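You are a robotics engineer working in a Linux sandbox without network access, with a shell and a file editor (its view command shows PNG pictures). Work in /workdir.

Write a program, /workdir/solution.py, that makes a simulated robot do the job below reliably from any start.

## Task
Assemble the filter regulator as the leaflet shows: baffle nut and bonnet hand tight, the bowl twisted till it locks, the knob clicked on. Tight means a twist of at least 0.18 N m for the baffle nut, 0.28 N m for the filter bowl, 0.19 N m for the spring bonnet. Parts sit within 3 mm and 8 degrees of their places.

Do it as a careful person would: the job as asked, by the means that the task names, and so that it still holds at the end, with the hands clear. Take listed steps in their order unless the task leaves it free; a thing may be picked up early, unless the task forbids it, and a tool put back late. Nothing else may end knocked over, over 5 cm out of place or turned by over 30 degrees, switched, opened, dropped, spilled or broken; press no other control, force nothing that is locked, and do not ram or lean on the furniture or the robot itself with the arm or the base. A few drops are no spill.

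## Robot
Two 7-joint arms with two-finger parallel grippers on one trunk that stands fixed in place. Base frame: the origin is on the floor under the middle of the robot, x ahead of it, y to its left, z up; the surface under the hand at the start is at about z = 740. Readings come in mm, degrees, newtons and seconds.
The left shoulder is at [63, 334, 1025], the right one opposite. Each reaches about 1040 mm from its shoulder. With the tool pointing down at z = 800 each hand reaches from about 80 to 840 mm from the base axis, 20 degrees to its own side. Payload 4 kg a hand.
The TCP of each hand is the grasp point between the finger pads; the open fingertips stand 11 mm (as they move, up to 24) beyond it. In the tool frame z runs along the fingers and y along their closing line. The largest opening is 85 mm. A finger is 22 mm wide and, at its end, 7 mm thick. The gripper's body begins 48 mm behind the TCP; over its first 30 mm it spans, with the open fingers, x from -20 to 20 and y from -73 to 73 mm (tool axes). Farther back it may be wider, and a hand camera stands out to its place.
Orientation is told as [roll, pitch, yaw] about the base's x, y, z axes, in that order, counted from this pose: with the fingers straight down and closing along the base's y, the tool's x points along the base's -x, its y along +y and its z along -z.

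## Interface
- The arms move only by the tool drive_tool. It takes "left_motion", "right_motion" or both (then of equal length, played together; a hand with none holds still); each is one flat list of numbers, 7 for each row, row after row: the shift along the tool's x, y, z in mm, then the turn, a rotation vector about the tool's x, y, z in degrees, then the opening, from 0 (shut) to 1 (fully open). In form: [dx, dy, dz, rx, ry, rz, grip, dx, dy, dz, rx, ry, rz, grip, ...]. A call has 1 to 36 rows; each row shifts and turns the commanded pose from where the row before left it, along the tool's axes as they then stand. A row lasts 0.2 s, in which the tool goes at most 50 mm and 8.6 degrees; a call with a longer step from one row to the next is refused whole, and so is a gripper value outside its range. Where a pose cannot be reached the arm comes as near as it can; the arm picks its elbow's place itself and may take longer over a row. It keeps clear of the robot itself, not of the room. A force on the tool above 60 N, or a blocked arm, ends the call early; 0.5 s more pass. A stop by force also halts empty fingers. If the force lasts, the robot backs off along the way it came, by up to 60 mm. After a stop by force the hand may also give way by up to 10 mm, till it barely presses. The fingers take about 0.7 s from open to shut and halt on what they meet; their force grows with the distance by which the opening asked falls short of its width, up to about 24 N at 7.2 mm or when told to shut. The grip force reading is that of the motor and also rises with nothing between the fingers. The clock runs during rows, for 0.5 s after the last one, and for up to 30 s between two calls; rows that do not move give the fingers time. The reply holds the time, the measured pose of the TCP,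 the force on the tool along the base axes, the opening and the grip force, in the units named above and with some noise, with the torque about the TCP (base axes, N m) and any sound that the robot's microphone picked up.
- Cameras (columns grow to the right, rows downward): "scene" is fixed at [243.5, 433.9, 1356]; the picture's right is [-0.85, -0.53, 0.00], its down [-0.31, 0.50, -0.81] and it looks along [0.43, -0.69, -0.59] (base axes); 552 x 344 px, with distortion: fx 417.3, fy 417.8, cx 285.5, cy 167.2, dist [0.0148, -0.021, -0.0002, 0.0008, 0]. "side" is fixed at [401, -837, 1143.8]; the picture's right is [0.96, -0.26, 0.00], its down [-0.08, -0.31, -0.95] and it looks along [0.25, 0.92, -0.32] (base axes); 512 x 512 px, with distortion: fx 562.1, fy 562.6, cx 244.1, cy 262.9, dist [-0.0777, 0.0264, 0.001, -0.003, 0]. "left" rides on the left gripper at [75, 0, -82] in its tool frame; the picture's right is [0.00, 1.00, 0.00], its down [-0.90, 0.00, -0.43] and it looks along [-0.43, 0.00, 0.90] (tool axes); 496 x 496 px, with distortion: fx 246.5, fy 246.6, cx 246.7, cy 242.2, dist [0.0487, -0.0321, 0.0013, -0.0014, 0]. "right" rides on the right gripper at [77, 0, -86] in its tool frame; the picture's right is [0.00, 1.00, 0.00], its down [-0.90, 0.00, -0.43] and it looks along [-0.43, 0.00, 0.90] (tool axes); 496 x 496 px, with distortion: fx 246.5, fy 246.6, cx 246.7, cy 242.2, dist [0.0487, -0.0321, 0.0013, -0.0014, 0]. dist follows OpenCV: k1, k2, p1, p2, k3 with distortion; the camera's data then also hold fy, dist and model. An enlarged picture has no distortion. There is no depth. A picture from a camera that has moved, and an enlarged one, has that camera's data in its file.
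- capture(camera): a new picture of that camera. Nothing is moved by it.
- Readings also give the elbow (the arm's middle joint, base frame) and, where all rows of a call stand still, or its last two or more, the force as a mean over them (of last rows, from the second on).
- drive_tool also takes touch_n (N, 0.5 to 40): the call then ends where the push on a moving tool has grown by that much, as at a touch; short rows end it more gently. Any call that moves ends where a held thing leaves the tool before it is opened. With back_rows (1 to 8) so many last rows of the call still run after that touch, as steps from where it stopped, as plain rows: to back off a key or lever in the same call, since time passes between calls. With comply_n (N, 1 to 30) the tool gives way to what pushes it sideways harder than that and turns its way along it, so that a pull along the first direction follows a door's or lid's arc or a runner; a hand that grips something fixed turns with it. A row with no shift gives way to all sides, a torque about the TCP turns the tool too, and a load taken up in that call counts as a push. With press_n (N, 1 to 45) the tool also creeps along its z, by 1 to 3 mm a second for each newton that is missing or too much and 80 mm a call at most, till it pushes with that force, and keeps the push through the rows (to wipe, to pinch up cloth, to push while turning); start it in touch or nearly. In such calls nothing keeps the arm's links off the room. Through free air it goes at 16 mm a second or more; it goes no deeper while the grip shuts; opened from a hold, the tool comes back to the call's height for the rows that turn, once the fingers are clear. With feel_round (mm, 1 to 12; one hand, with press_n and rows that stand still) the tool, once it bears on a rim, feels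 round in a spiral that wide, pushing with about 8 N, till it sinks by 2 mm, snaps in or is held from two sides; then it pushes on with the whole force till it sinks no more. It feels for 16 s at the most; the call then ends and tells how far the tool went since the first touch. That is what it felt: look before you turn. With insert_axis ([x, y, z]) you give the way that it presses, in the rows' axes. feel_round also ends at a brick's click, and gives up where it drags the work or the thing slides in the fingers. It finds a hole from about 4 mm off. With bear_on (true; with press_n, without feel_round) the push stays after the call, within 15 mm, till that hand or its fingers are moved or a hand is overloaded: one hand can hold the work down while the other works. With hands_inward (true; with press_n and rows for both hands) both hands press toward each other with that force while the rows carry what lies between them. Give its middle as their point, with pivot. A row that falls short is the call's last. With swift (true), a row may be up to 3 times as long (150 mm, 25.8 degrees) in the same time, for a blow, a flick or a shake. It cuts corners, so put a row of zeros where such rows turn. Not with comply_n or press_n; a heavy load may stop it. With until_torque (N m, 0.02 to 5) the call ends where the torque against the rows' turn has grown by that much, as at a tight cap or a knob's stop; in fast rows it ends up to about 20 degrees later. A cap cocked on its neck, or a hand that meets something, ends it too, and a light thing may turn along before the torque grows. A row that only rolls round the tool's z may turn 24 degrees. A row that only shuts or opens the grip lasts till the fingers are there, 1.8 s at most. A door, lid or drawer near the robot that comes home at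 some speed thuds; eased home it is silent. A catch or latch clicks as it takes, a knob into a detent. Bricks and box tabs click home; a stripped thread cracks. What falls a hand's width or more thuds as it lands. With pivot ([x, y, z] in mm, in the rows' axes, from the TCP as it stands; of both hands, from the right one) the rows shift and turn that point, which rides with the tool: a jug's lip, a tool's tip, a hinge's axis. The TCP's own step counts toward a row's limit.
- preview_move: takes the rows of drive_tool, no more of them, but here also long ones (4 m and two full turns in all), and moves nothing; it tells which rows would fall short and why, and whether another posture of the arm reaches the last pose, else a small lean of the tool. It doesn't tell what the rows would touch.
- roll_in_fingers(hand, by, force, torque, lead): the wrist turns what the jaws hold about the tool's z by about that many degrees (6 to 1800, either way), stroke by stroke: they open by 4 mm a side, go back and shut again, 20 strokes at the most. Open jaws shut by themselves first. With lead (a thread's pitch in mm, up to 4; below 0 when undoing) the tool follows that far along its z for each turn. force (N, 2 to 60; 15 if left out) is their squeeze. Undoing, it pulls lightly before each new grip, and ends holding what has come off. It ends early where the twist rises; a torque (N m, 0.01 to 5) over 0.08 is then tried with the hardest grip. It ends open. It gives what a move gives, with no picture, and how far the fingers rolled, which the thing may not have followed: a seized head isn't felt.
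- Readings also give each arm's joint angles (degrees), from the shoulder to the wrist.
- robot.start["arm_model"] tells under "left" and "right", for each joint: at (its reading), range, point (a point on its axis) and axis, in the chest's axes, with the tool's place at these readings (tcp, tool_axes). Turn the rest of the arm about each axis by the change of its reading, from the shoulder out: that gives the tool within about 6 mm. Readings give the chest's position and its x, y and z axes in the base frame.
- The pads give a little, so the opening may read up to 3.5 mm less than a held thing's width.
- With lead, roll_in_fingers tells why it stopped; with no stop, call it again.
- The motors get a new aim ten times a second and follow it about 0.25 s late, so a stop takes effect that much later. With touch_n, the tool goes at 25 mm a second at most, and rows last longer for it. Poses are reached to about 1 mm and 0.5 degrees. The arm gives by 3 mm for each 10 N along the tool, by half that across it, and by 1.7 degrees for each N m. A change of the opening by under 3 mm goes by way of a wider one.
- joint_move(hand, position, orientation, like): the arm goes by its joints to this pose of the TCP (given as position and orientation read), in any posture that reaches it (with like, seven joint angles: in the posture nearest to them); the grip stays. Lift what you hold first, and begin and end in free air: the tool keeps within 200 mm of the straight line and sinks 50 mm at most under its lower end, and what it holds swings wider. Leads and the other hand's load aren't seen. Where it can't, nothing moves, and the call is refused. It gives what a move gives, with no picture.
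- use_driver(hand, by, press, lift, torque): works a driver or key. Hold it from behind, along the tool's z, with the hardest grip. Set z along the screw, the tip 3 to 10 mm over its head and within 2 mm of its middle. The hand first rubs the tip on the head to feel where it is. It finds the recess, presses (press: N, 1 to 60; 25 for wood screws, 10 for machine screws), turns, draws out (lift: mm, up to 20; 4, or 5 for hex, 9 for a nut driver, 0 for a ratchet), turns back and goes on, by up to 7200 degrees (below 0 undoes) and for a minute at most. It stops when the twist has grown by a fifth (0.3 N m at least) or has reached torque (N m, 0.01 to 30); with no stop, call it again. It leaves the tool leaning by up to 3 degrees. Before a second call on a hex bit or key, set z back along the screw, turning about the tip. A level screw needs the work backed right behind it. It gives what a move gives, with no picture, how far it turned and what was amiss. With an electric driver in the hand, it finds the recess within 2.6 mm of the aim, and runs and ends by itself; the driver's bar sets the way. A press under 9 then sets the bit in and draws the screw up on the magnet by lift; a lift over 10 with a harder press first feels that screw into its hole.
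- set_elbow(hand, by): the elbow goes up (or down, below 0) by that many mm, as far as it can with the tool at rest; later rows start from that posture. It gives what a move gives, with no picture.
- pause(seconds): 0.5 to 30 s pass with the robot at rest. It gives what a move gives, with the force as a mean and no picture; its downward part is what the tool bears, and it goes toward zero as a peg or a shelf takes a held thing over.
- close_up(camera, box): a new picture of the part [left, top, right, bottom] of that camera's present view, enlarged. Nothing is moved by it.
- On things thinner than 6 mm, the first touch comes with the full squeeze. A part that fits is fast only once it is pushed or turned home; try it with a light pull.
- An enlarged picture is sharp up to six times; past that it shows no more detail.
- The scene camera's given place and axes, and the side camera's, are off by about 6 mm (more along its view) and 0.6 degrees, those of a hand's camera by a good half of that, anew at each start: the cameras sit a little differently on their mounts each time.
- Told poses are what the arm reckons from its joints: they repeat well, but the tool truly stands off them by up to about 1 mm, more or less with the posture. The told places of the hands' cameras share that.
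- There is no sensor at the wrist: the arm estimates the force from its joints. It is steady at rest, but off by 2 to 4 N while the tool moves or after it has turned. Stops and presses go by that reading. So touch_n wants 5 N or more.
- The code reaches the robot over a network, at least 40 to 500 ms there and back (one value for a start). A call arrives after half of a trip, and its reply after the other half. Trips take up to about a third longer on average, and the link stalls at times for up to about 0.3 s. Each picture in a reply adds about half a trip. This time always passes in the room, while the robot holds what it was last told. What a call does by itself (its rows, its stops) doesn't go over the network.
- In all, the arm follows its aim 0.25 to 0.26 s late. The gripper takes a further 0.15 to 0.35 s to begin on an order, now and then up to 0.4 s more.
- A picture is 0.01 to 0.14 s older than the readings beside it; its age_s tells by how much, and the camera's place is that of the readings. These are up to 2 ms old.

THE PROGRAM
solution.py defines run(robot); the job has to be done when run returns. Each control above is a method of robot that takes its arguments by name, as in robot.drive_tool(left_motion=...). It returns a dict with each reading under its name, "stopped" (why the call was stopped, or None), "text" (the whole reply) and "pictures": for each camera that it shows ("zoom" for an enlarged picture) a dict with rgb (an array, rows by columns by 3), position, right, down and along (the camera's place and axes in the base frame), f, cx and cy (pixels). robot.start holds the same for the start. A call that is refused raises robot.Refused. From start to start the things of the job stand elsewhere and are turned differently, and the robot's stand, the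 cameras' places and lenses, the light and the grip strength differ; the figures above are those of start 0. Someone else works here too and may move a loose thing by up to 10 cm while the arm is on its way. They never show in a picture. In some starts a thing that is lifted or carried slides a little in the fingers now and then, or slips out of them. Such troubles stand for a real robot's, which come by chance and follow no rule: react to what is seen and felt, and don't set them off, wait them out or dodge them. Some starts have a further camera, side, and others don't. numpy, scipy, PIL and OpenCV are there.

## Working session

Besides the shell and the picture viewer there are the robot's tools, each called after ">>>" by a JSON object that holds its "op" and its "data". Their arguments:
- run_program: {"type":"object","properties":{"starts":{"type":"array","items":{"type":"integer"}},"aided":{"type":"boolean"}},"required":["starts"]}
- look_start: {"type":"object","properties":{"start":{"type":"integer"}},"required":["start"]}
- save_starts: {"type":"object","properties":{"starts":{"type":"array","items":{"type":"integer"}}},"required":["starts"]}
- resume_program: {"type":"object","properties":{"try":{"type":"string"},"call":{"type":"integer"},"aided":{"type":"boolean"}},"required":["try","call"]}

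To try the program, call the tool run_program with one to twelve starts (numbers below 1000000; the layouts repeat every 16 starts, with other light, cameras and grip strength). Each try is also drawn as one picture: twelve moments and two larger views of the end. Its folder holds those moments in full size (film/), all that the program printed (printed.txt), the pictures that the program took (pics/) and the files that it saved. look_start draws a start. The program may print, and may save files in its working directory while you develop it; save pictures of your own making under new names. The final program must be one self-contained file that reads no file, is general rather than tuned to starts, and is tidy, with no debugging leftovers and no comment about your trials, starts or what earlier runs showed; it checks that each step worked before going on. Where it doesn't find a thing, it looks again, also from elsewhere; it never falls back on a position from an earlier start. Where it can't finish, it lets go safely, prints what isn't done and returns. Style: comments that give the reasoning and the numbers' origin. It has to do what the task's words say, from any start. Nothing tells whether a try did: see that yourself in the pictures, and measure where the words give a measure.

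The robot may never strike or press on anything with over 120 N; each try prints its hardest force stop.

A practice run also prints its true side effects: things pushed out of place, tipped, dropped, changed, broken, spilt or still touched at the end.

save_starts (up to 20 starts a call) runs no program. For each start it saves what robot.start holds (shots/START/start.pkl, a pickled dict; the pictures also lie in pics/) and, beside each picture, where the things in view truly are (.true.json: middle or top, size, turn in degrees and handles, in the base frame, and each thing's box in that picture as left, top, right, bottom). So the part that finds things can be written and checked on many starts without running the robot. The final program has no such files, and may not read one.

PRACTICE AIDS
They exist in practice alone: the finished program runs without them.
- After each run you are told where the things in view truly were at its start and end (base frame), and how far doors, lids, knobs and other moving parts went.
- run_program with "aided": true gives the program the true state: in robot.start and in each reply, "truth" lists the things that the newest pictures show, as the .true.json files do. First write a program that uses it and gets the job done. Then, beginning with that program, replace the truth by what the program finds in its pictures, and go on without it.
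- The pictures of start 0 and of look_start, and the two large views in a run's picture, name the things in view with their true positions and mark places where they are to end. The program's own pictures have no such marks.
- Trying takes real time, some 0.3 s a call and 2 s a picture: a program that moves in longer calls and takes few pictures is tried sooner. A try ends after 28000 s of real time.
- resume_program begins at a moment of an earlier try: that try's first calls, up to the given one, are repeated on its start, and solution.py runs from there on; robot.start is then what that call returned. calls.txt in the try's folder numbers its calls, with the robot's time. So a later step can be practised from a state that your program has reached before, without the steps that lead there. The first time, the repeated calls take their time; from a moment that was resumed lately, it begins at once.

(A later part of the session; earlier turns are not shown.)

```bash
cd /workdir; ls; wc -l src/*; cat build.sh; cat src/1_geometry.py src/2_vision.py
```

```text
build.sh
dev
lg.sh
mont.py
pics
runs
shots
solution.py
src
start0
  180 src/1_geometry.py
  187 src/2_vision.py
  141 src/3_parts.py
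  259 src/4_hand.py
  176 src/5_bench.py
  159 src/6_plan.py
  450 src/7_job.py
 1552 total
#!/bin/bash
# ./build.sh [extra.py]  -> dev build ;  ./build.sh final -> the tidy program
cd /workdir
if [ "$1" = final ]; then cat src/*.py | grep -v '# DEV$' > solution.py
else cat src/*.py dev/devtools.py "$@" > solution.py; fi
"""Assembles the filter regulator.

Both hand cameras survey the bench. The head is moved to where both arms reach it, lengthwise across
the robot. Each part is found by its colour, measured by fitting its outline to a close-up, and set on in
the leaflet's order. For the three parts that are twisted, one hand holds the head while the other turns.
Every move starts from a fresh survey, so whatever has shifted or fallen is picked up where it now is.

Lengths are in mm and angles in degrees. The sizes of the parts and the gripper were measured in close-ups.
"""
from functools import lru_cache

import cv2
import numpy as np
from scipy.ndimage import maximum_filter, maximum_filter1d
from scipy.spatial import cKDTree
from scipy.spatial.transform import Rotation

X, Y, Z = np.eye(3)


class Mishap(Exception):
    """A move did not go as planned: let go safely, look again and choose anew."""


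# ---------------------------------------------------------------- geometry

def turn(vector):
    """Rotation matrix of a rotation vector in degrees."""
    return Rotation.from_rotvec(np.asarray(vector, float), degrees=True).as_matrix()


def turn_of(matrix):
    return Rotation.from_matrix(matrix).as_rotvec(degrees=True)


def unit(v):
    return v / (np.linalg.norm(v, axis=-1, keepdims=True) + 1e-12)


def bearing(v):
    return np.degrees(np.arctan2(v[1], v[0]))


def across(v):
    """Length of the level part of a vector."""
    return np.hypot(v[..., 0], v[..., 1])


def grid(step, *reach):
    """All points of a regular grid around the origin."""
    axes = [np.arange(-np.ceil(r / step), np.ceil(r / step) + 1) * step for r in reach]
    return np.stack(np.meshgrid(*axes, indexing="ij"), -1).reshape(-1, len(reach))


def line(a, b, gap):
    """Points along a line, and its direction at each."""
    a, b = np.array(a, float), np.array(b, float)
    n = max(2, int(np.linalg.norm(b - a) / gap))
    return a + (np.arange(n)[:, None] + 0.5) / n * (b - a), np.tile(unit(b - a), (n, 1))


def circle(radius, height, gap):
    """Points round a level circle, and its direction at each."""
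    a = np.linspace(0, 2 * np.pi, max(16, int(2 * np.pi * radius / gap)), endpoint=False)
    return (np.stack([radius * np.cos(a), radius * np.sin(a), height + 0 * a], 1),
            np.stack([-np.sin(a), np.cos(a), 0 * a], 1))


def joined(curves):
    return tuple(np.vstack([curve[k] for curve in curves] + [np.zeros((0, 3))]) for k in (0, 1))


class Pose:
    """A rigid placement: origin p, axes as the columns of R."""

    def __init__(self, p=(0, 0, 0), R=None):
        self.p = np.array(p, float)
        self.R = np.eye(3) if R is None else np.array(R, float)

    def __mul__(self, other):
        return Pose(self.p + self.R @ other.p, self.R @ other.R)

    def inverse(self):
        return Pose(-self.R.T @ self.p, self.R.T)

    def out(self, points):
        return np.asarray(points, float) @ self.R.T + self.p

    def into(self, points):
        return (np.asarray(points, float) - self.p) @ self.R

    def moved(self, shift):
        return Pose(self.p + shift, self.R)

    def at_height(self, z):
        return Pose([*self.p[:2], z], self.R)

    def nudged(self, x):
        """Shifted by x[:3] and turned about its own origin by x[3:6], both in the outer frame."""
        return Pose(self.p + x[:3], turn(x[3:6]) @ self.R)


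# Each shape tells which points are inside it, and which edges it would show to an eye (both in its own frame).
# The inside is shrunk by a quarter millimetre so that a surface does not hide its own edges.

class Turned:
    """A solid of revolution, from its outline (radius, height); rims and flanks are the edges that show."""
    CELL = 0.1

    def __init__(self, outline, rims=None, flanks=None):
        self.rims = [v for v in outline if v[0] > 0] if rims is None else rims
        self.flanks = [(a, b) for a, b in zip(outline, outline[1:]) if b[1] - a[1] > 2] if flanks is None else flanks
        self.low = min(z for _, z in outline) - 1
        cells = np.round((np.array(outline, float) - [0, self.low]) / self.CELL).astype(np.int32)
        mask = cv2.fillPoly(np.zeros(cells.max(0)[::-1] + 10, np.uint8), [cells], 1)
        self.mask = cv2.erode(mask, np.ones((5, 5), np.uint8)) > 0

    def inside(self, P):
        i = np.clip((P[..., 2] - self.low) / self.CELL, 0, self.mask.shape[0] - 1).astype(int)
        j = np.minimum(across(P) / self.CELL, self.mask.shape[1] - 1).astype(int)
        return self.mask[i, j]

    def edges(self, eye, gap):
        curves = [circle(r, z, gap) for r, z in self.rims]
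        for (r0, z0), (r1, z1) in self.flanks:
            # A cone's outline lies where the line of sight grazes it.
            c = (r0 + (r1 - r0) * (eye[2] - z0) / (z1 - z0)) / max(across(eye), 1e-6)
            if abs(c) < 0.98:
                for a in np.arctan2(eye[1], eye[0]) + np.array([-1, 1]) * np.arccos(c):
                    way = np.array([np.cos(a), np.sin(a), 0])
                    curves.append(line(r0 * way + z0 * Z, r1 * way + z1 * Z, gap))
        return joined(curves)


class Dome:
    """The upper half of a flattened ball."""

    def __init__(self, radius, height):
        self.radius, self.squash = radius, np.array([1, 1, height / radius])

    def inside(self, P):
        return (P[..., 2] > 0) & (np.linalg.norm(P / self.squash, axis=-1) < self.radius - 0.25)

    def edges(self, eye, gap):
        # Unflattened, the outline is a circle square to the line of sight.
        eye = eye / self.squash
        near = self.radius / np.linalg.norm(eye)
        side = unit(np.cross(eye, [0.01, 0.02, 1]))
        axes = np.stack([side, np.cross(unit(eye), side), unit(eye)])
        P, T = (v @ axes * self.squash for v in circle(self.radius * np.sqrt(1 - near ** 2), self.radius * near, gap))
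        return P[P[:, 2] > 0], unit(T[P[:, 2] > 0])


class Block:
    """A box between two corners; lines are the edges that show."""

    def __init__(self, a, b, lines=()):
        self.low, self.high, self.lines = np.minimum(a, b), np.maximum(a, b), lines

    def inside(self, P):
        return ((P > self.low + 0.25) & (P < self.high - 0.25)).all(-1)

    def edges(self, eye, gap):
        return joined([line(a, b, gap) for a, b in self.lines])


class Body:
    """Several shapes, each given alone or with its pose."""

    def __init__(self, *pieces):
        self.pieces = [piece if isinstance(piece, tuple) else (piece, Pose()) for piece in pieces]

    def inside(self, P):
        return np.any([shape.inside(pose.into(P)) for shape, pose in self.pieces], 0)

    def edges(self, eye, gap):
        curves = [(shape.edges(pose.into(eye), gap), pose) for shape, pose in self.pieces]
        return joined([(pose.out(P), T @ pose.R.T) for (P, T), pose in curves])


# ---------------------------------------------------------------- seeing

# Colours as (brightness, red over green, blue over yellow) in natural logs, less those of the blue bench top,
# which cancels the light and the camera's cast: the mean and the tolerance of each.
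PAINTS = {
    "bench": ((0.0, 0.0, 0.0), (0.4, 0.045, 0.08)),
    "glass": ((-0.15, 0.05, -0.08), (0.3, 0.04, 0.06)),
    "grey": ((0.1, 0.09, -0.15), (0.3, 0.045, 0.07)),
    "white": ((0.27, 0.13, -0.2), (0.22, 0.06, 0.09)),
    "lime": ((-0.2, 0.15, -1.0), (0.35, 0.08, 0.25)),
    "brown": ((-0.55, 0.33, -0.65), (0.4, 0.08, 0.2)),
    "brass": ((-0.45, 0.22, -0.68), (0.45, 0.07, 0.18)),
    "dusky": ((-1.0, 0.15, -0.35), (0.4, 0.1, 0.25)),
    "black": ((-1.45, 0.09, -0.06), (0.5, 0.12, 0.18)),
    "green": ((-0.75, -0.47, -0.3), (0.45, 0.2, 0.2)),
    "blue": ((-0.5, -0.38, 0.7), (0.4, 0.2, 0.25)),
}


def likeness(tint, paint):
    mean, tolerance = np.float32(PAINTS[paint])
    return np.exp(-0.5 * (((tint - mean) / tolerance) ** 2).sum(-1))


def sample(image, uv):
    """The image, interpolated at pixel places of any shape (cv2.remap wants them in short rows)."""
    flat = uv.reshape(-1, 2).astype(np.float32)
    n = len(flat)
    flat = np.vstack([flat, np.zeros((1024 - n % 1024, 2), np.float32)]).reshape(-1, 1024, 2)
    out = cv2.remap(image, flat, None, cv2.INTER_LINEAR, borderMode=cv2.BORDER_REPLICATE)
    return out.reshape(-1, *image.shape[2:])[:n].reshape(uv.shape[:-1] + image.shape[2:])


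def told_pose(picture):
    u, _, vt = np.linalg.svd(np.stack([picture[k] for k in ("right", "down", "along")], 1))
    return Pose(picture["position"], u @ vt)


class View:
    """A hand camera's picture, with the poses of the tool and of the camera (eye)."""

    def __init__(self, picture, tool, mount):
        self.tool, self.eye = tool, tool * mount
        self.f = np.array([picture["f"], picture.get("fy", picture["f"])], float)
        self.centre = np.array([picture["cx"], picture["cy"]], float)
        self.dist = picture.get("dist")
        rgb = picture["rgb"].astype(np.float32)
        self.rgb = rgb  # DEV
        self.size = np.array(rgb.shape[1::-1])
        # The square root evens out the grain between dark and bright, so one threshold serves for all edges.
        tone = cv2.GaussianBlur(np.sqrt(rgb + 4), (0, 0), 0.9)
        self.gx, self.gy = cv2.Sobel(tone, -1, 1, 0) / 8, cv2.Sobel(tone, -1, 0, 1) / 8
        self.grain = float(np.percentile(np.linalg.norm(self.gx[::2, ::2], axis=2), 40)) + 0.01
        r, g, b = np.moveaxis(np.log(cv2.GaussianBlur(rgb, (0, 0), 0.6) + 8), -1, 0)
        self.tint = np.stack([(r + g + b) / 3, r - g, b - (r + g) / 2], -1)

    def balance(self, bench):
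        """Take the bench's colour off the tints; its brightness comes from this picture, if enough of it shows."""
        self.tint -= np.float32(bench)
        weight = likeness(self.tint * np.float32([0.3, 1, 1]), "bench")
        self.tint[..., 0] -= (weight * self.tint[..., 0]).sum() / (weight.sum() + 0.02 * weight.size)

    def project(self, P, eye=None):
        q = (eye or self.eye).into(P)
        xy = q[..., :2] / np.maximum(q[..., 2:], 1.0)
        if self.dist is not None:
            k1, k2, p1, p2, k3 = self.dist
            x, y = xy[..., 0], xy[..., 1]
            r2 = np.minimum(x * x + y * y, 2.5)  # beyond the picture's corners the polynomial would fold back
            g = 1 + r2 * (k1 + r2 * (k2 + r2 * k3))
            xy = np.stack([x * g + 2 * p1 * x * y + p2 * (r2 + 2 * x * x),
                           y * g + p1 * (r2 + 2 * y * y) + 2 * p2 * x * y], -1)
        return self.centre + self.f * xy

    def within(self, uv, margin=0):
        return ((uv >= margin) & (uv <= self.size - 1 - margin)).all(-1)

    def scale(self, point):
        """Pixels a millimetre at that point."""
        return self.f[0] / max(self.eye.into(point)[2], 10)

    def gradient(self, uv, normal):
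        return sample(self.gx, uv) * normal[..., :1] + sample(self.gy, uv) * normal[..., 1:]


RAY_STEPS = np.r_[0.7:8:0.7, 8:40:1.5, 40:130:3.0]


def in_sight(view, eye, P, solids):
    """Which points are in the picture and not behind any of the solids (shape, pose)."""
    seen = view.within(view.project(P, eye), 4)
    rays = P[seen, None] + RAY_STEPS[:, None] * unit(eye.p - P[seen])[:, None]
    seen[seen] = ~np.any([shape.inside(pose.into(rays)).any(1) for shape, pose in solids], 0)
    return seen


def seen_edges(view, eye, shape, pose, others):
    """A shape's visible edge points in its own frame, their pixels and the directions across them."""
    P, T = shape.edges(pose.into(eye.p), max(0.5, 4 / view.scale(pose.p)))
    seen = in_sight(view, eye, pose.out(P), [(shape, pose), *others])
    P, T = P[seen], T[seen]
    uv = view.project(pose.out(P), eye)
    return P, uv, unit(view.project(pose.out(P + 0.05 * T), eye) - uv)[:, ::-1] * [1, -1]


def search(view, shape, pose, others, shifts):
    """The best of the shifted poses, by how much of the outline lies on edges, and that share."""
    P, _, normal = seen_edges(view, view.eye, shape, pose, others)
    if len(P) < 20:
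        return pose, 0.0
    some = np.linspace(0, len(P) - 1, min(len(P), 300)).astype(int)
    P, normal = pose.out(P[some]), normal[some]
    scores = []
    for chunk in np.array_split(shifts, len(shifts) // 500 + 1):
        uv = view.project(P + chunk[:, None])
        strength = np.linalg.norm(view.gradient(uv, normal[None]), axis=-1) * view.within(uv)
        scores.extend(np.tanh(strength / (8 * view.grain)).mean(1))
    scores *= 1 - 0.1 * (across(shifts) / across(shifts).max()) ** 2  # of two that fit alike, the nearer is likelier
    return pose.moved(shifts[np.argmax(scores)]), max(scores)


def nearest_edges(view, uv, normal, span):
    """How far along each normal the nearest clear edge lies (pixels), and how far it can be trusted."""
    s = np.arange(-np.ceil(span) - 1, np.ceil(span) + 1.1, 0.5)
    strip, along = uv[:, None] + s[:, None] * normal[:, None], normal[:, None, ::-1] * [1, -1]
    m = np.linalg.norm(sum(view.gradient(strip + k * along, normal[:, None]) for k in (-1.5, 0, 1.5)), axis=-1) / 3
    mid = m[:, 1:-1]
    trust = np.clip((mid / view.grain - 1.8) / 4, 0, 1) * (mid >= m[:, :-2]) * (mid > m[:, 2:])
    i, k = np.arange(len(uv)), np.argmax(trust * mid ** 0.25 * np.exp(-(s[1:-1] / span) ** 2), 1)
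    a, b, c = m[i, k], m[i, k + 1], m[i, k + 2]
    return s[k + 1] + 0.25 * np.clip((a - c) / np.minimum(a - 2 * b + c, -1e-9), -1, 1), trust[i, k]


def refine(scene, x, spread):
    """Adjust x till the outlines of scene(x), a list of (view, eye, shape, pose, others), lie on the edges.

    spread tells how far each unknown may be off. Returns x and the share of the outlines that was matched.
    """
    first = x = np.array(x, float)
    prior = 1 / np.asarray(spread, float) ** 2
    for span in (0.9, 0.6, 0.4, 0.3):  # edges are sought ever nearer to the outline
        terms = []
        for view, eye, shape, pose, others in scene(x):
            P, uv, normal = seen_edges(view, eye, shape, pose, others)
            pixels = max(1.5, span * view.scale(pose.p))
            offset, trust = nearest_edges(view, uv, normal, pixels)
            terms.append((P, uv + offset[:, None] * normal, normal / (0.3 * pixels), trust))

        def misfit(x):
            return np.concatenate([((view.project(pose.out(P), eye) - goal) * normal).sum(1)
                                   for (view, eye, _, pose, _), (P, goal, normal, _) in zip(scene(x), terms)])
        trust, r = np.concatenate([term[3] for term in terms]), misfit(x)
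        J = np.stack([(misfit(x + 0.01 * e) - r) / 0.01 for e in np.eye(len(x))], 1)
        step = np.zeros(len(x))
        for _ in range(6):  # reweighting drops the points that caught a wrong edge
            w = trust / (1 + (r + J @ step) ** 2) ** 2
            step = np.linalg.solve((J.T * w) @ J + np.diag(prior), -(J.T * w) @ r - prior * (x - first))
        x = x + step
    matched = (np.abs(r + J @ step) < 1.5) & (trust > 0.1)
    return x, matched.mean() if len(matched) > 20 else 0.0


def fit(view, shape, guess, others=(), reach=(4, 4, 0), side=3, lift=0.02, tilt=0.01, yaws=(0,)):
    """The pose of a shape near a guess, and the share of its outline that was matched.

    It is sought within reach of the guess and at the yaws; side, lift and tilt tell how free it is after that.
    """
    shifts = grid(max(0.35 if not reach[2] else 0.6, 2 / view.scale(guess.p)), *reach)
    leads = [search(view, shape, guess.nudged([0, 0, 0, 0, 0, yaw]), others, shifts) for yaw in yaws]
    fits = []
    for rough, _ in sorted(leads, key=lambda lead: -lead[1])[:3]:
        x, share = refine(lambda x: [(view, view.eye, shape, rough.nudged(x), others)], np.zeros(6),
                          [side, side, lift, tilt, tilt, max(0.01, np.ptp(yaws) / 3)])
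        fits.append((rough.nudged(x), share))
    return max(fits, key=lambda found: found[1])


def paint_match(view, part, pose, others=()):
    """How well the visible faces of a part at that pose have its colours."""
    matches = []
    for paint, P in part.patches:
        P = pose.out(P)[in_sight(view, view.eye, pose.out(P), [(part.shape, pose), *others])]
        if len(P) > 8:
            matches.append(likeness(sample(view.tint, view.project(P)), paint).mean())
    return float(np.mean(matches)) if matches else 0.0
```

```bash
cd /workdir; cat src/3_parts.py src/4_hand.py
```

```text
# ---------------------------------------------------------------- the parts

class Part:
    """A thing of the job. Its frame stands on the middle of its foot, z up.

    columns   upright cylinders (x, y, radius, top) that enclose it, for keeping clear of it
    faces     painted bands (paint, from, to) along its outline, for telling it from others
    signs     level rings (paint, inner radius, outer radius, height) by which a survey finds it, or if it is
              oblong, level strips along its x (paint, from, to, height, half width)
    grip, tip the width that the fingers take, and the height of their tips on it
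    Heights of its foot above the bench as it goes on, at socket (x along the head):
    clear     the top of what it passes over    mouth   where it has to be centred
    rest      where the fingers let go          seat    where it ends
    twist     the twist that makes it tight (N m), with the pitch of its thread, or none for a twist lock
    snap      the push that clicks it on (N)
    """

    def __init__(self, name, shape, columns, faces, signs=None, grip=0, tip=0, socket=0,
                 clear=0, mouth=0, rest=0, seat=0, twist=0, pitch=0, snap=0):
        self.name, self.shape, self.grip, self.tip = name, shape, grip, tip
        self.standing, self.faint = self, 1.0
        self.columns = np.array([(0, 0, *column)[-4:] for column in columns], float)
        self.oblong = bool(self.columns[:, 0].any())
        self.radius, self.height = (abs(self.columns[:, 0]) + self.columns[:, 2]).max(), self.columns[:, 3].max()
        self.patches = [(paint, np.vstack([circle(*v, 2)[0] for v in np.linspace(a, b, 3)])) for paint, a, b in faces]
        self.signs = signs or [(paint, a[0], b[0], a[1]) for paint, a, b in faces if a[1] == b[1] > 0]
        self.socket, self.clear, self.mouth, self.rest, self.seat = socket, clear, mouth, rest, seat
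        self.twist, self.pitch, self.snap = twist, pitch, snap
        self.foot = np.vstack([circle(r, 0, 6)[0] + [x, y, 0] for x, y, r, _ in self.columns])
        self.skin = np.vstack([self.foot] + [circle(r, z, 6)[0] + [x, y, 0] for x, y, r, z in self.columns])


class Fallen(Part):
    """A part that lies on its side, as a thing of its own. Its x runs along the part's axis toward the top.

    Its origin is under the place where the fingers take it: at that far from the foot, where the axis is at
    that height and dips by slope. sides are the painted bands that show now. Seen from the side, a thing that is
    clear, open or tiny matches only the share faint of what a solid one does.
    """

    def __init__(self, part, at, height, slope, tip, sides, faint=1.0):
        frame = Pose(height * Z, turn((90 + slope) * Y)) * Pose(-at * Z)
        stations = [(z, part.columns[part.columns[:, 3] >= z, 2].max()) for z in np.linspace(0, part.height, 9)]
        strips = [("dusky" if paint == "brass" else paint, a[1] - at, b[1] - at, height + 0.8 * a[0], 0.7 * a[0])
                  for paint, a, b in sides]  # from afar, so small a piece of brass blends with its shadow
        super().__init__("fallen " + part.name, Body((part.shape, frame)),
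                         [(z - at, 0, r, height + r) for z, r in stations], sides, strips, part.grip, tip)
        self.standing, self.faint, self.frame = part, faint, Pose(frame.p, turn(90 * Y))
        self.patches = [(paint, frame.out(P)) for paint, P in self.patches]


STUD, BOSS = -40.0, 40.0  # the two sockets, along the head's x
TOP = 36.0  # of the head's block

HEAD = Part(
    "head",
    Body(Block((-74, -28, 0), (74, 28, TOP - 0.3),
               [((-72, s * 28, TOP - 0.4), (72, s * 28, TOP - 0.4)) for s in (-1, 1)]
               + [((s * 74, -26, TOP - 0.4), (s * 74, 26, TOP - 0.4)) for s in (-1, 1)]),
         (Turned([(23.4, TOP - 1), (27.5, TOP - 1), (27.5, 44.3), (24.9, 44.3), (23.4, 42.8)],
                 [(27.5, 44.3), (24.9, 44.3), (23.4, 42.8), (23.4, TOP), (27.5, TOP)], []), Pose(STUD * X)),
         (Turned([(0, TOP - 1), (3, TOP - 1), (3, 85.8), (2.1, 87), (0, 87)],
                 [(2.1, 87)], [((3, TOP + 2), (3, 85.5))]), Pose(STUD * X)),
         (Turned([(19, TOP - 1), (21.9, TOP - 1), (21.9, 45.2), (20.1, 46.1), (19, 45)],
                 [(21.9, 45.2), (20.1, 46.1), (19, 45), (19, TOP), (6.8, TOP)], []), Pose(BOSS * X))),
    [(x, 0, 28, TOP) for x in (-20, 0, 20, 46)] + [(x, y, 11, TOP) for x in (-65, 65) for y in (-19, 0, 19)]
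    + [(x, 0, 9, 28) for x in (-78, 78)] + [(STUD, 0, 28, 45), (STUD, 0, 3, 87), (BOSS, 0, 22, 46)],
    [], [("grey", -74, 74, TOP, 28)], grip=56, tip=10)

RING = Part(
    "swirl ring",
    Turned([(3.5, 0), (15, 0), (15, 8.5), (8.3, 8.5), (8.3, 11.5), (6.8, 13), (3.5, 13)],
           [(15, 8.5), (8.3, 11.5), (6.8, 13), (3.5, 13), (8.3, 8.5)], []),
    [(19, 13)], [("lime", (9, 8.5), (14, 8.5))],
    grip=37, tip=2.5, socket=STUD, clear=87, mouth=87, rest=43.5, seat=36)  # the fingertips stay above the collar

ELEMENT = Part(
    "filter element",
    Turned([(8.9, 0), (12.9, 0), (12.9, 32), (8.9, 32)], [(12.9, 0), (12.9, 31.8), (8.9, 32)]),
    [(13, 32)], [("brown", (9.7, 32), (12.2, 32))],
    grip=25.6, tip=12, socket=STUD, clear=87, mouth=49, rest=44.5, seat=44.5)

NUT = Part(
    "baffle nut",
    Turned([(3.3, 0), (17, 0), (17, 10), (3.3, 10)], flanks=[]),
    [(17.5, 10)], [("white", (5, 10), (15, 10))],
    grip=33.3, tip=1.5, socket=STUD, clear=87, mouth=87, rest=82.5, seat=76.7, twist=0.18, pitch=1)

BOWL = Part(
    "filter bowl",
    Body(Turned([(0, 0), (23, 0), (23, 9), (24.2, 9), (24.2, 18), (23, 18.8), (23, 56.5), (0, 56.5)],
                [(23, 0), (24.2, 9), (24.2, 18), (23, 18.8)], [((24.2, 9), (24.2, 18)), ((23, 20), (23, 56))]),
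         (Dome(23, 16.3), Pose(56.5 * Z)), Turned([(0, 72.5), (4.35, 72.5), (4.35, 81.5), (0, 81.5)])),
    [(24.5, 64), (17, 73), (5, 82)], [("black", (1, 81.5), (3, 81.5))], [("black", 0, 3, 80), ("glass", 9, 17, 68)],
    grip=45.6, tip=28, socket=STUD, clear=87, mouth=44.3, rest=37, seat=36, twist=0.28)

POPPET = Part(
    "valve poppet",
    Turned([(0, 0), (6, 0), (6, 5.5), (5.6, 6.8), (3, 7.6), (3, 17.3), (2.3, 18), (0, 18)],
           [(6, 0), (5.9, 5.5), (3, 7.6), (3, 17.3), (2.3, 18)]),
    [(6, 18)], [("brass", (0.5, 18), (1.6, 18)), ("black", (3.8, 7.4), (5, 7))], [("dusky", 0, 4, 9)],
    grip=6, tip=9, socket=BOSS, clear=46, mouth=TOP, rest=29, seat=18)  # the fingertips stay above the block

DIAPHRAGM = Part(
    "diaphragm",
    Turned([(0, 0), (18.5, 0), (18.5, 2), (13, 2), (13, 3.2), (5.5, 3.2), (5.5, 14.5), (4, 17), (0, 17)],
           [(18.5, 0), (18.5, 2), (13, 3.1), (4, 17)], [((5.5, 4), (5.5, 14.5))]),
    [(18.5, 4), (5.5, 17)], [("black", (14.5, 2), (17, 2)), ("brass", (7, 3.2), (12, 3.2))],
    grip=10.8, tip=8.5, socket=BOSS, clear=46, mouth=46, rest=36, seat=36)

SPRING = Part(
    "range spring",
    Turned([(6.7, 0), (9.3, 0), (9.3, 31), (6.7, 31)], [(9.3, 1.3), (9.3, 30.7), (6.7, 30.7)], [((9.2, 1), (9.2, 30))]),
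    [(9.5, 32)], [("green", (7.4, 31), (8.6, 31))], [("green", 7.4, 8.6, z) for z in (2, 30)],
    grip=18.6, tip=14, socket=BOSS, clear=53, mouth=53, rest=39.7, seat=39.7)

BONNET = Part(
    "spring bonnet",
    Turned([(0, 0), (25, 0), (25, 13), (15, 22), (14, 40), (5, 40), (5, 50), (4, 51), (0, 51)]),
    [(25.5, 14), (20, 22), (15, 40), (5, 51)], [("black", (23, 15), (17, 20.3)), ("black", (7, 40), (12, 40))],
    [("black", 0, 21, 18)],
    grip=29, tip=23.5, socket=BOSS, clear=72, mouth=46, rest=41, seat=36, twist=0.19, pitch=2)

KNOB = Part(
    "setting knob",
    Turned([(0, 0), (16, 0), (16, 20), (14, 22), (0, 22)]),
    [(16.5, 22)], [("blue", (1, 22), (12, 22))],
    grip=32.3, tip=5, socket=BOSS, clear=87, mouth=87, rest=76, seat=76, snap=14)

PARTS = [RING, ELEMENT, NUT, BOWL, POPPET, DIAPHRAGM, SPRING, BONNET, KNOB]  # in the leaflet's order

# The slender ones may topple when they slip from the fingers. The poppet rests on its foot's rim, or on its stem too.
POPPET_SIDES = [("brass", (6, 1), (6, 4.5)), ("brass", (3, 9), (3, 17))]
FALLEN = [
    Fallen(ELEMENT, 18, 12.9, 0, 4, [("brown", (12.9, 2), (12.9, 30))]),
    Fallen(BOWL, 42, 23.2, 2, 14, [("black", (24.2, 10), (24.2, 17)), ("glass", (23, 25), (23, 55)),
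                                   ("black", (4.35, 74), (4.35, 80))], faint=0.55),
    Fallen(POPPET, 11, 6, 0, 1, POPPET_SIDES, faint=0.6), Fallen(POPPET, 11, 4.4, 16, 1, POPPET_SIDES, faint=0.6),
    Fallen(SPRING, 18, 9.6, 0, 2, [("green", (9.3, 2), (9.3, 29))], faint=0.5)]


# ---------------------------------------------------------------- a hand

DOWN = np.diag([-1.0, 1.0, -1.0])  # the tool's axes at an orientation of zero
BENCH = 740.0  # height of the bench top, as the task gives it; each arm measures its own offset from it
TRAVEL = 160.0  # of the TCP above the bench: shut fingertips then pass 18 mm over the fitted bowl


def upright(position, yaw):
    return Pose(position, turn([0, 0, yaw]) @ DOWN)


def tip_reach(width):
    """How far the fingertips stand beyond the TCP: 11 mm when open, more as they swing in on their 57 mm links."""
    return 11 + 0.96 * (np.sqrt(57.15 ** 2 - (width / 2 - 4.9) ** 2) - 43)


def fingers(width):
    """The fingers as a camera sees them, in the tool frame: the pads with their edges, and the links behind."""
    h, tip = width / 2 + (0.3 if width > 84 else 0.0), tip_reach(width)
    pieces = []
    for s in (-1, 1):
        lines = [((11, s * (h + d), tip - 36), (11, s * (h + d), tip - 7)) for d in (1.55, 6.65)]
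        lines += [((-11, s * h, tip - 30), (-11, s * h, tip - 7)), ((-5, s * h, tip), (5, s * h, tip)),
                  ((11, s * (h + 2), tip - 37.6), (11, s * (h + 6), tip - 37.6)),
                  ((11, s * (h + 1), tip - 3.35), (11, s * (h + 6), tip - 3.35))]
        pieces += [Block((-11, s * h, tip - 37.6), (11, s * (h + 6.65), tip), lines),
                   Block((-7, s * (h + 6), tip - 60), (7, s * (h + 13), tip - 9)),
                   Block((-19, s * (h + 2), tip - 90), (13, s * (h + 25), tip - 41))]
    return Body(*pieces)


@lru_cache
def hull(width):
    """Points on the outside of the gripper, its camera and the wrist, in the tool frame, for keeping clear."""
    h, tip = width / 2, tip_reach(width)
    # Stations (half thickness, y, z) up the back of a finger, and up its inner link.
    back = [(11, h, tip), (11, h + 7, tip), (11, h + 7, tip - 9), (8, h + 13, tip - 10), (8, h + 14, tip - 32),
            (20, h + 15, tip - 38), (14, h + 32, tip - 45), (14, 66, -62), (14, 70, -90)]
    inner = [(11, h, tip), (11, h, tip - 36), (20, h, tip - 38), (20, 0, -58)]
    rails = np.vstack([line(a, b, 5)[0] for run in (back, inner) for a, b in zip(run, run[1:])] + [back])
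    points = [rails * [k, s, 1] for k in (-1, -0.5, 0, 0.5, 1) for s in (-1, 1)]
    points += [circle(radius, z, 10)[0] for radius, z in ((25, -62), (38, -72), (38, -100), (47, -140), (47, -180))]
    points += [grid(10, 20, 20, 20) + [82, 0, -92], grid(10, 10, 20, 20) + [-55, 0, -102]]  # camera; plug box
    return np.vstack(points)


class Hand:
    """One arm with its gripper and camera."""

    def __init__(self, robot, side, readings):
        self.robot, self.side, self.readings = robot, side, readings
        self.sign = 1 if side == "left" else -1
        self.offset = np.zeros(3)  # added to this arm's readings, it puts the bench top at BENCH
        self.aim = self.pose  # the commanded pose, from which the rows count
        self.opening = 85.0
        self.load = self.held = None  # the part in the fingers, and its pose in the tool frame
        self.heard = ""
        self.lens = robot.start["pictures"][side]
        self.told_mount = self.mount = self.pose.inverse() * told_pose(self.lens)
        self.bench = None  # the bench's colour to this camera
        self.calibrated = self.levelled = False
        model = robot.start["arm_model"][side]
        shoulder, elbow, wrist = np.array(model["point"])[[1, 3, 5]]
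        self.shoulder = robot.start["chest position"] + shoulder @ np.array(robot.start["chest axes"])
        # The wrist is kept 15 mm short of the stretched arm, where its joints still answer small moves.
        self.span = np.linalg.norm(elbow - shoulder) + np.linalg.norm(wrist - elbow) - 15
        self.length = np.linalg.norm(model["tcp"] - wrist)

    def read(self, name):
        return self.readings[f"{self.side}_{name}"]

    @property
    def pose(self):
        turned = Rotation.from_euler("xyz", self.read("orientation"), degrees=True).as_matrix()
        return Pose(self.read("position") + self.offset, turned @ DOWN)

    @property
    def width(self):
        return self.read("width")

    @property
    def flipped(self):
        """After a steep lean the wrist may be bent the other way, which would shift the range of the yaw."""
        return self.read("joint angles")[5] < 0

    def slack(self, tcp, axis=-Z):
        """How much farther the arm could stretch with the tool there, pointing along that axis."""
        return self.span - np.linalg.norm(tcp - self.length * axis - self.shoulder, axis=-1)

    def reaches(self, tcp, axis=-Z, margin=0):
        """Whether the tool gets over that place at its travelling height."""
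        return self.slack(tcp * [1, 1, 0] + (BENCH + TRAVEL) * Z, axis) >= margin

    def unwound(self, yaw):
        """The yaw as the last joint counts it, whose range is centred about 130 degrees toward the arm's side."""
        return (yaw - 130 * self.sign + 180) % 360 - 180 + 130 * self.sign

    def can_roll(self, yaw):
        """The joint turns 175 degrees either way; the rest of the arm's posture takes up to 20 of them."""
        return abs(self.unwound(yaw) - 130 * self.sign) <= 155

    def yaw_of(self, pose):
        return self.unwound(bearing([pose.R[1, 1] - pose.R[0, 0], -pose.R[0, 1] - pose.R[1, 0]]))

    def holds(self, part):
        """The pads give by up to 3.5 mm, and the swirl ring's vanes make its width vary."""
        return abs(self.width - part.grip) < 0.15 * part.grip + 2

    def within_reach(self, pose):
        """The pose, drawn toward the shoulder as far as the arm needs."""
        while self.slack(pose.p, pose.R[:, 2]) < 0:
            pose = pose.moved(5 * unit((self.shoulder - pose.p) * [1, 1, 0]))
        return pose

    def call(self, name, **arguments):
        try:
            reply = getattr(self.robot, name)(**arguments)
        except self.robot.Refused as refusal:
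            raise Mishap(f"{name} was refused: {refusal}") from None
        self.readings.update(reply)
        self.heard += str(reply.get("heard", ""))
        DEV.call(self, name, arguments, reply)  # DEV
        return reply

    def follow(self, poses, **options):
        """Drive through the poses, one row each. True if it ended early at a touch that was asked for."""
        for i in range(0, len(poses), 36):
            rows, at = [], self.aim
            for pose in poses[i:i + 36]:
                step, at = at.inverse() * pose, pose
                rows += [*np.round(step.p, 3), *turn_of(step.R), self.opening / 85]
            reply = self.call("drive_tool", **{f"{self.side}_motion": [float(v) for v in rows]}, **options)
            miss = np.r_[self.pose.p - at.p, turn_of(self.pose.R @ at.R.T)]
            astray = np.linalg.norm(miss[:3]) > 6 or np.linalg.norm(miss[3:]) > 4
            # The commanded pose can't be read. After a stop it is where the tool stands, and after a longer way
            # (which is through free air) the estimate is drawn toward the measured pose, so that it can't drift.
            travelled = np.linalg.norm(at.p - self.aim.p) > 15
            self.aim = self.pose if reply["stopped"] or astray else at.nudged(0.3 * miss * travelled)
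            if self.load and not self.holds(self.load):
                lost, self.load = self.load, None
                raise Mishap(f"the {lost.name} slipped out of the fingers")
            if reply["stopped"]:
                if "until_torque" in options or "touch_n" in options and "as much as was asked" in reply["stopped"]:
                    return True
                raise Mishap(reply["stopped"])
            if astray:
                raise Mishap(f"the {self.side} hand fell short of its aim")
        return False

    def between(self, a, b, step):
        """Poses from a to b, rolling the way that keeps the last joint in its range."""
        ends = []
        for pose in (a, b):
            yaw = self.yaw_of(pose)
            ends.append(np.r_[pose.p, turn_of(pose.R @ upright(pose.p, yaw).R.T), yaw])
        way = ends[1] - ends[0]
        # A row may turn by 8.6 degrees at most.
        n = int(np.ceil(max(1, np.linalg.norm(way[:3]) / step, np.linalg.norm(way[3:]) / 7.5)))
        return [upright(w[:3], w[6]).nudged(np.r_[0, 0, 0, w[3:6]]) for w in np.linspace(*ends, n + 1)[1:]]

    def move(self, *goals, step=40.0, **options):
        """Go through the goals at step mm a row, and come to rest."""
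        poses, at = [], self.aim
        for goal in goals:
            poses += self.between(at, goal, step)
            at = goal
        return self.follow(poses + [at], **options)

    def fly(self, goal):
        """Go to the goal with empty fingers: straight up, over everything, and straight down, feeling the way."""
        tops = [self.within_reach(pose.at_height(max(pose.p[2], BENCH + TRAVEL))) for pose in (self.aim, goal)]
        if goal.p[2] > BENCH + TRAVEL - 1:
            self.move(*tops, goal)
        elif self.move(*tops) or self.move(goal, step=5, touch_n=14):
            raise Mishap(f"the {self.side} hand met something on its way down")

    def park(self):
        """Go out of the other hand's way. There is room there to undo a flipped wrist, too."""
        self.fly(upright([440, 420 * self.sign, 1020], 0))
        if self.flipped:
            self.call("joint_move", hand=self.side, position=list(self.read("position")), orientation=[0, 0, 0],
                      like=list(self.robot.start[f"{self.side}_joint angles"]))
            self.aim = self.pose

    def shift(self, by, **options):
        return self.move(self.aim.moved(by), **options)

    def twist(self, by, step):
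        """Roll clockwise about the tool's own axis. Returns the torque, which grows as something resists."""
        poses = [self.aim * Pose(R=turn(a * Z)) for a in np.linspace(0, by, int(abs(by) / step + 0.99) + 1)]
        self.follow(poses[1:] + poses[-1:])
        return self.read("torque")[2]

    def set_opening(self, opening):
        self.opening = float(np.clip(opening, 0, 85))
        self.follow([self.aim] * 2)

    def grip(self, part):
        self.set_opening(0)
        if not self.holds(part):
            raise Mishap(f"the fingers closed on {self.width:.0f} mm, not on the {part.name}")

    def release(self, by=8):
        self.load = None
        self.set_opening(self.width + by)

    def view(self, picture):
        view = View(picture, (told_pose(picture) * self.told_mount.inverse()).moved(self.offset), self.mount)
        if self.bench is not None:
            view.balance(self.bench)
        return view

    def capture(self):
        return self.view(self.call("capture", camera=self.side)["pictures"][self.side])

    def look_at_bench(self):
        """A whole picture; the first also gives the bench's colour, which fills most of the stretch ahead."""
        view = self.capture()
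        if self.bench is None:
            self.bench = np.median(sample(view.tint, view.project(grid(10, 130, 200, 0) + [650, 0, BENCH])), 0)
            view.balance(self.bench)
        DEV.keep(f"v{DEV.n:04d}", view, bench=self.bench)  # DEV
        return view

    def close_up(self, points, margin):
        """An enlarged picture of the points with a margin round them; it is sharp up to six times."""
        camera = View(self.lens, self.pose, self.mount)
        points = np.atleast_2d(points)
        uv, pad = camera.project(points), margin * camera.scale(points.mean(0))
        low, high = uv.min(0) - pad, uv.max(0) + pad
        half = np.clip((high - low).max() / 2, camera.size.min() / 12, camera.size.min() / 2)
        middle = np.clip((low + high) / 2, half, camera.size - half)
        box = [int(v) for v in (*(middle - half), *(middle + half))]
        return self.view(self.call("close_up", camera=self.side, box=box)["pictures"]["zoom"])

    def in_view(self, but):
        """The fingers and their load, as solids that hide what is behind them."""
        loads = [] if self.load in (None, but) else [(self.load.shape, self.pose * self.held)]
        return [(fingers(self.width), self.pose)] + loads

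    def find_own_fingers(self):
        """Correct the camera's place from the open fingers: the told one is off by up to a centimetre."""
        view, shape = self.capture(), fingers(self.width)
        shifts = grid(0.7, 5, 5, 12) * [1, 1, 1.5] @ view.eye.R.T  # most of the error lies along the view
        seen, _ = search(view, shape, view.tool, [], shifts)
        rough = self.mount = self.mount.moved(-view.tool.into(seen.p))
        views = [self.close_up(self.pose.out([[11, s * 50, -27], [-11, s * 42, 11]]), 6) for s in (-1, 1)]

        def scene(x):
            return [(view, view.tool * rough.nudged(x), shape, view.tool, []) for view in views]
        # The pads' edges lie 1.5 mm apart, so several starts are tried against catching the wrong one.
        starts = [(0, 0, 0), (1, 0, 0), (-1, 0, 0), (1, 0, -1.5), (-1, 0, 1.5)]
        x, share = max((refine(scene, (*start, 0, 0, 0), [3, 3, 3, 0.01, 0.01, 0.3]) for start in starts),
                       key=lambda found: found[1])
        DEV.log("fingers", self.side, rough.nudged(x).p - self.told_mount.p, x[3:], share)  # DEV
        self.calibrated = share > 0.6
        self.mount = rough.nudged(x) if self.calibrated else self.told_mount
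```

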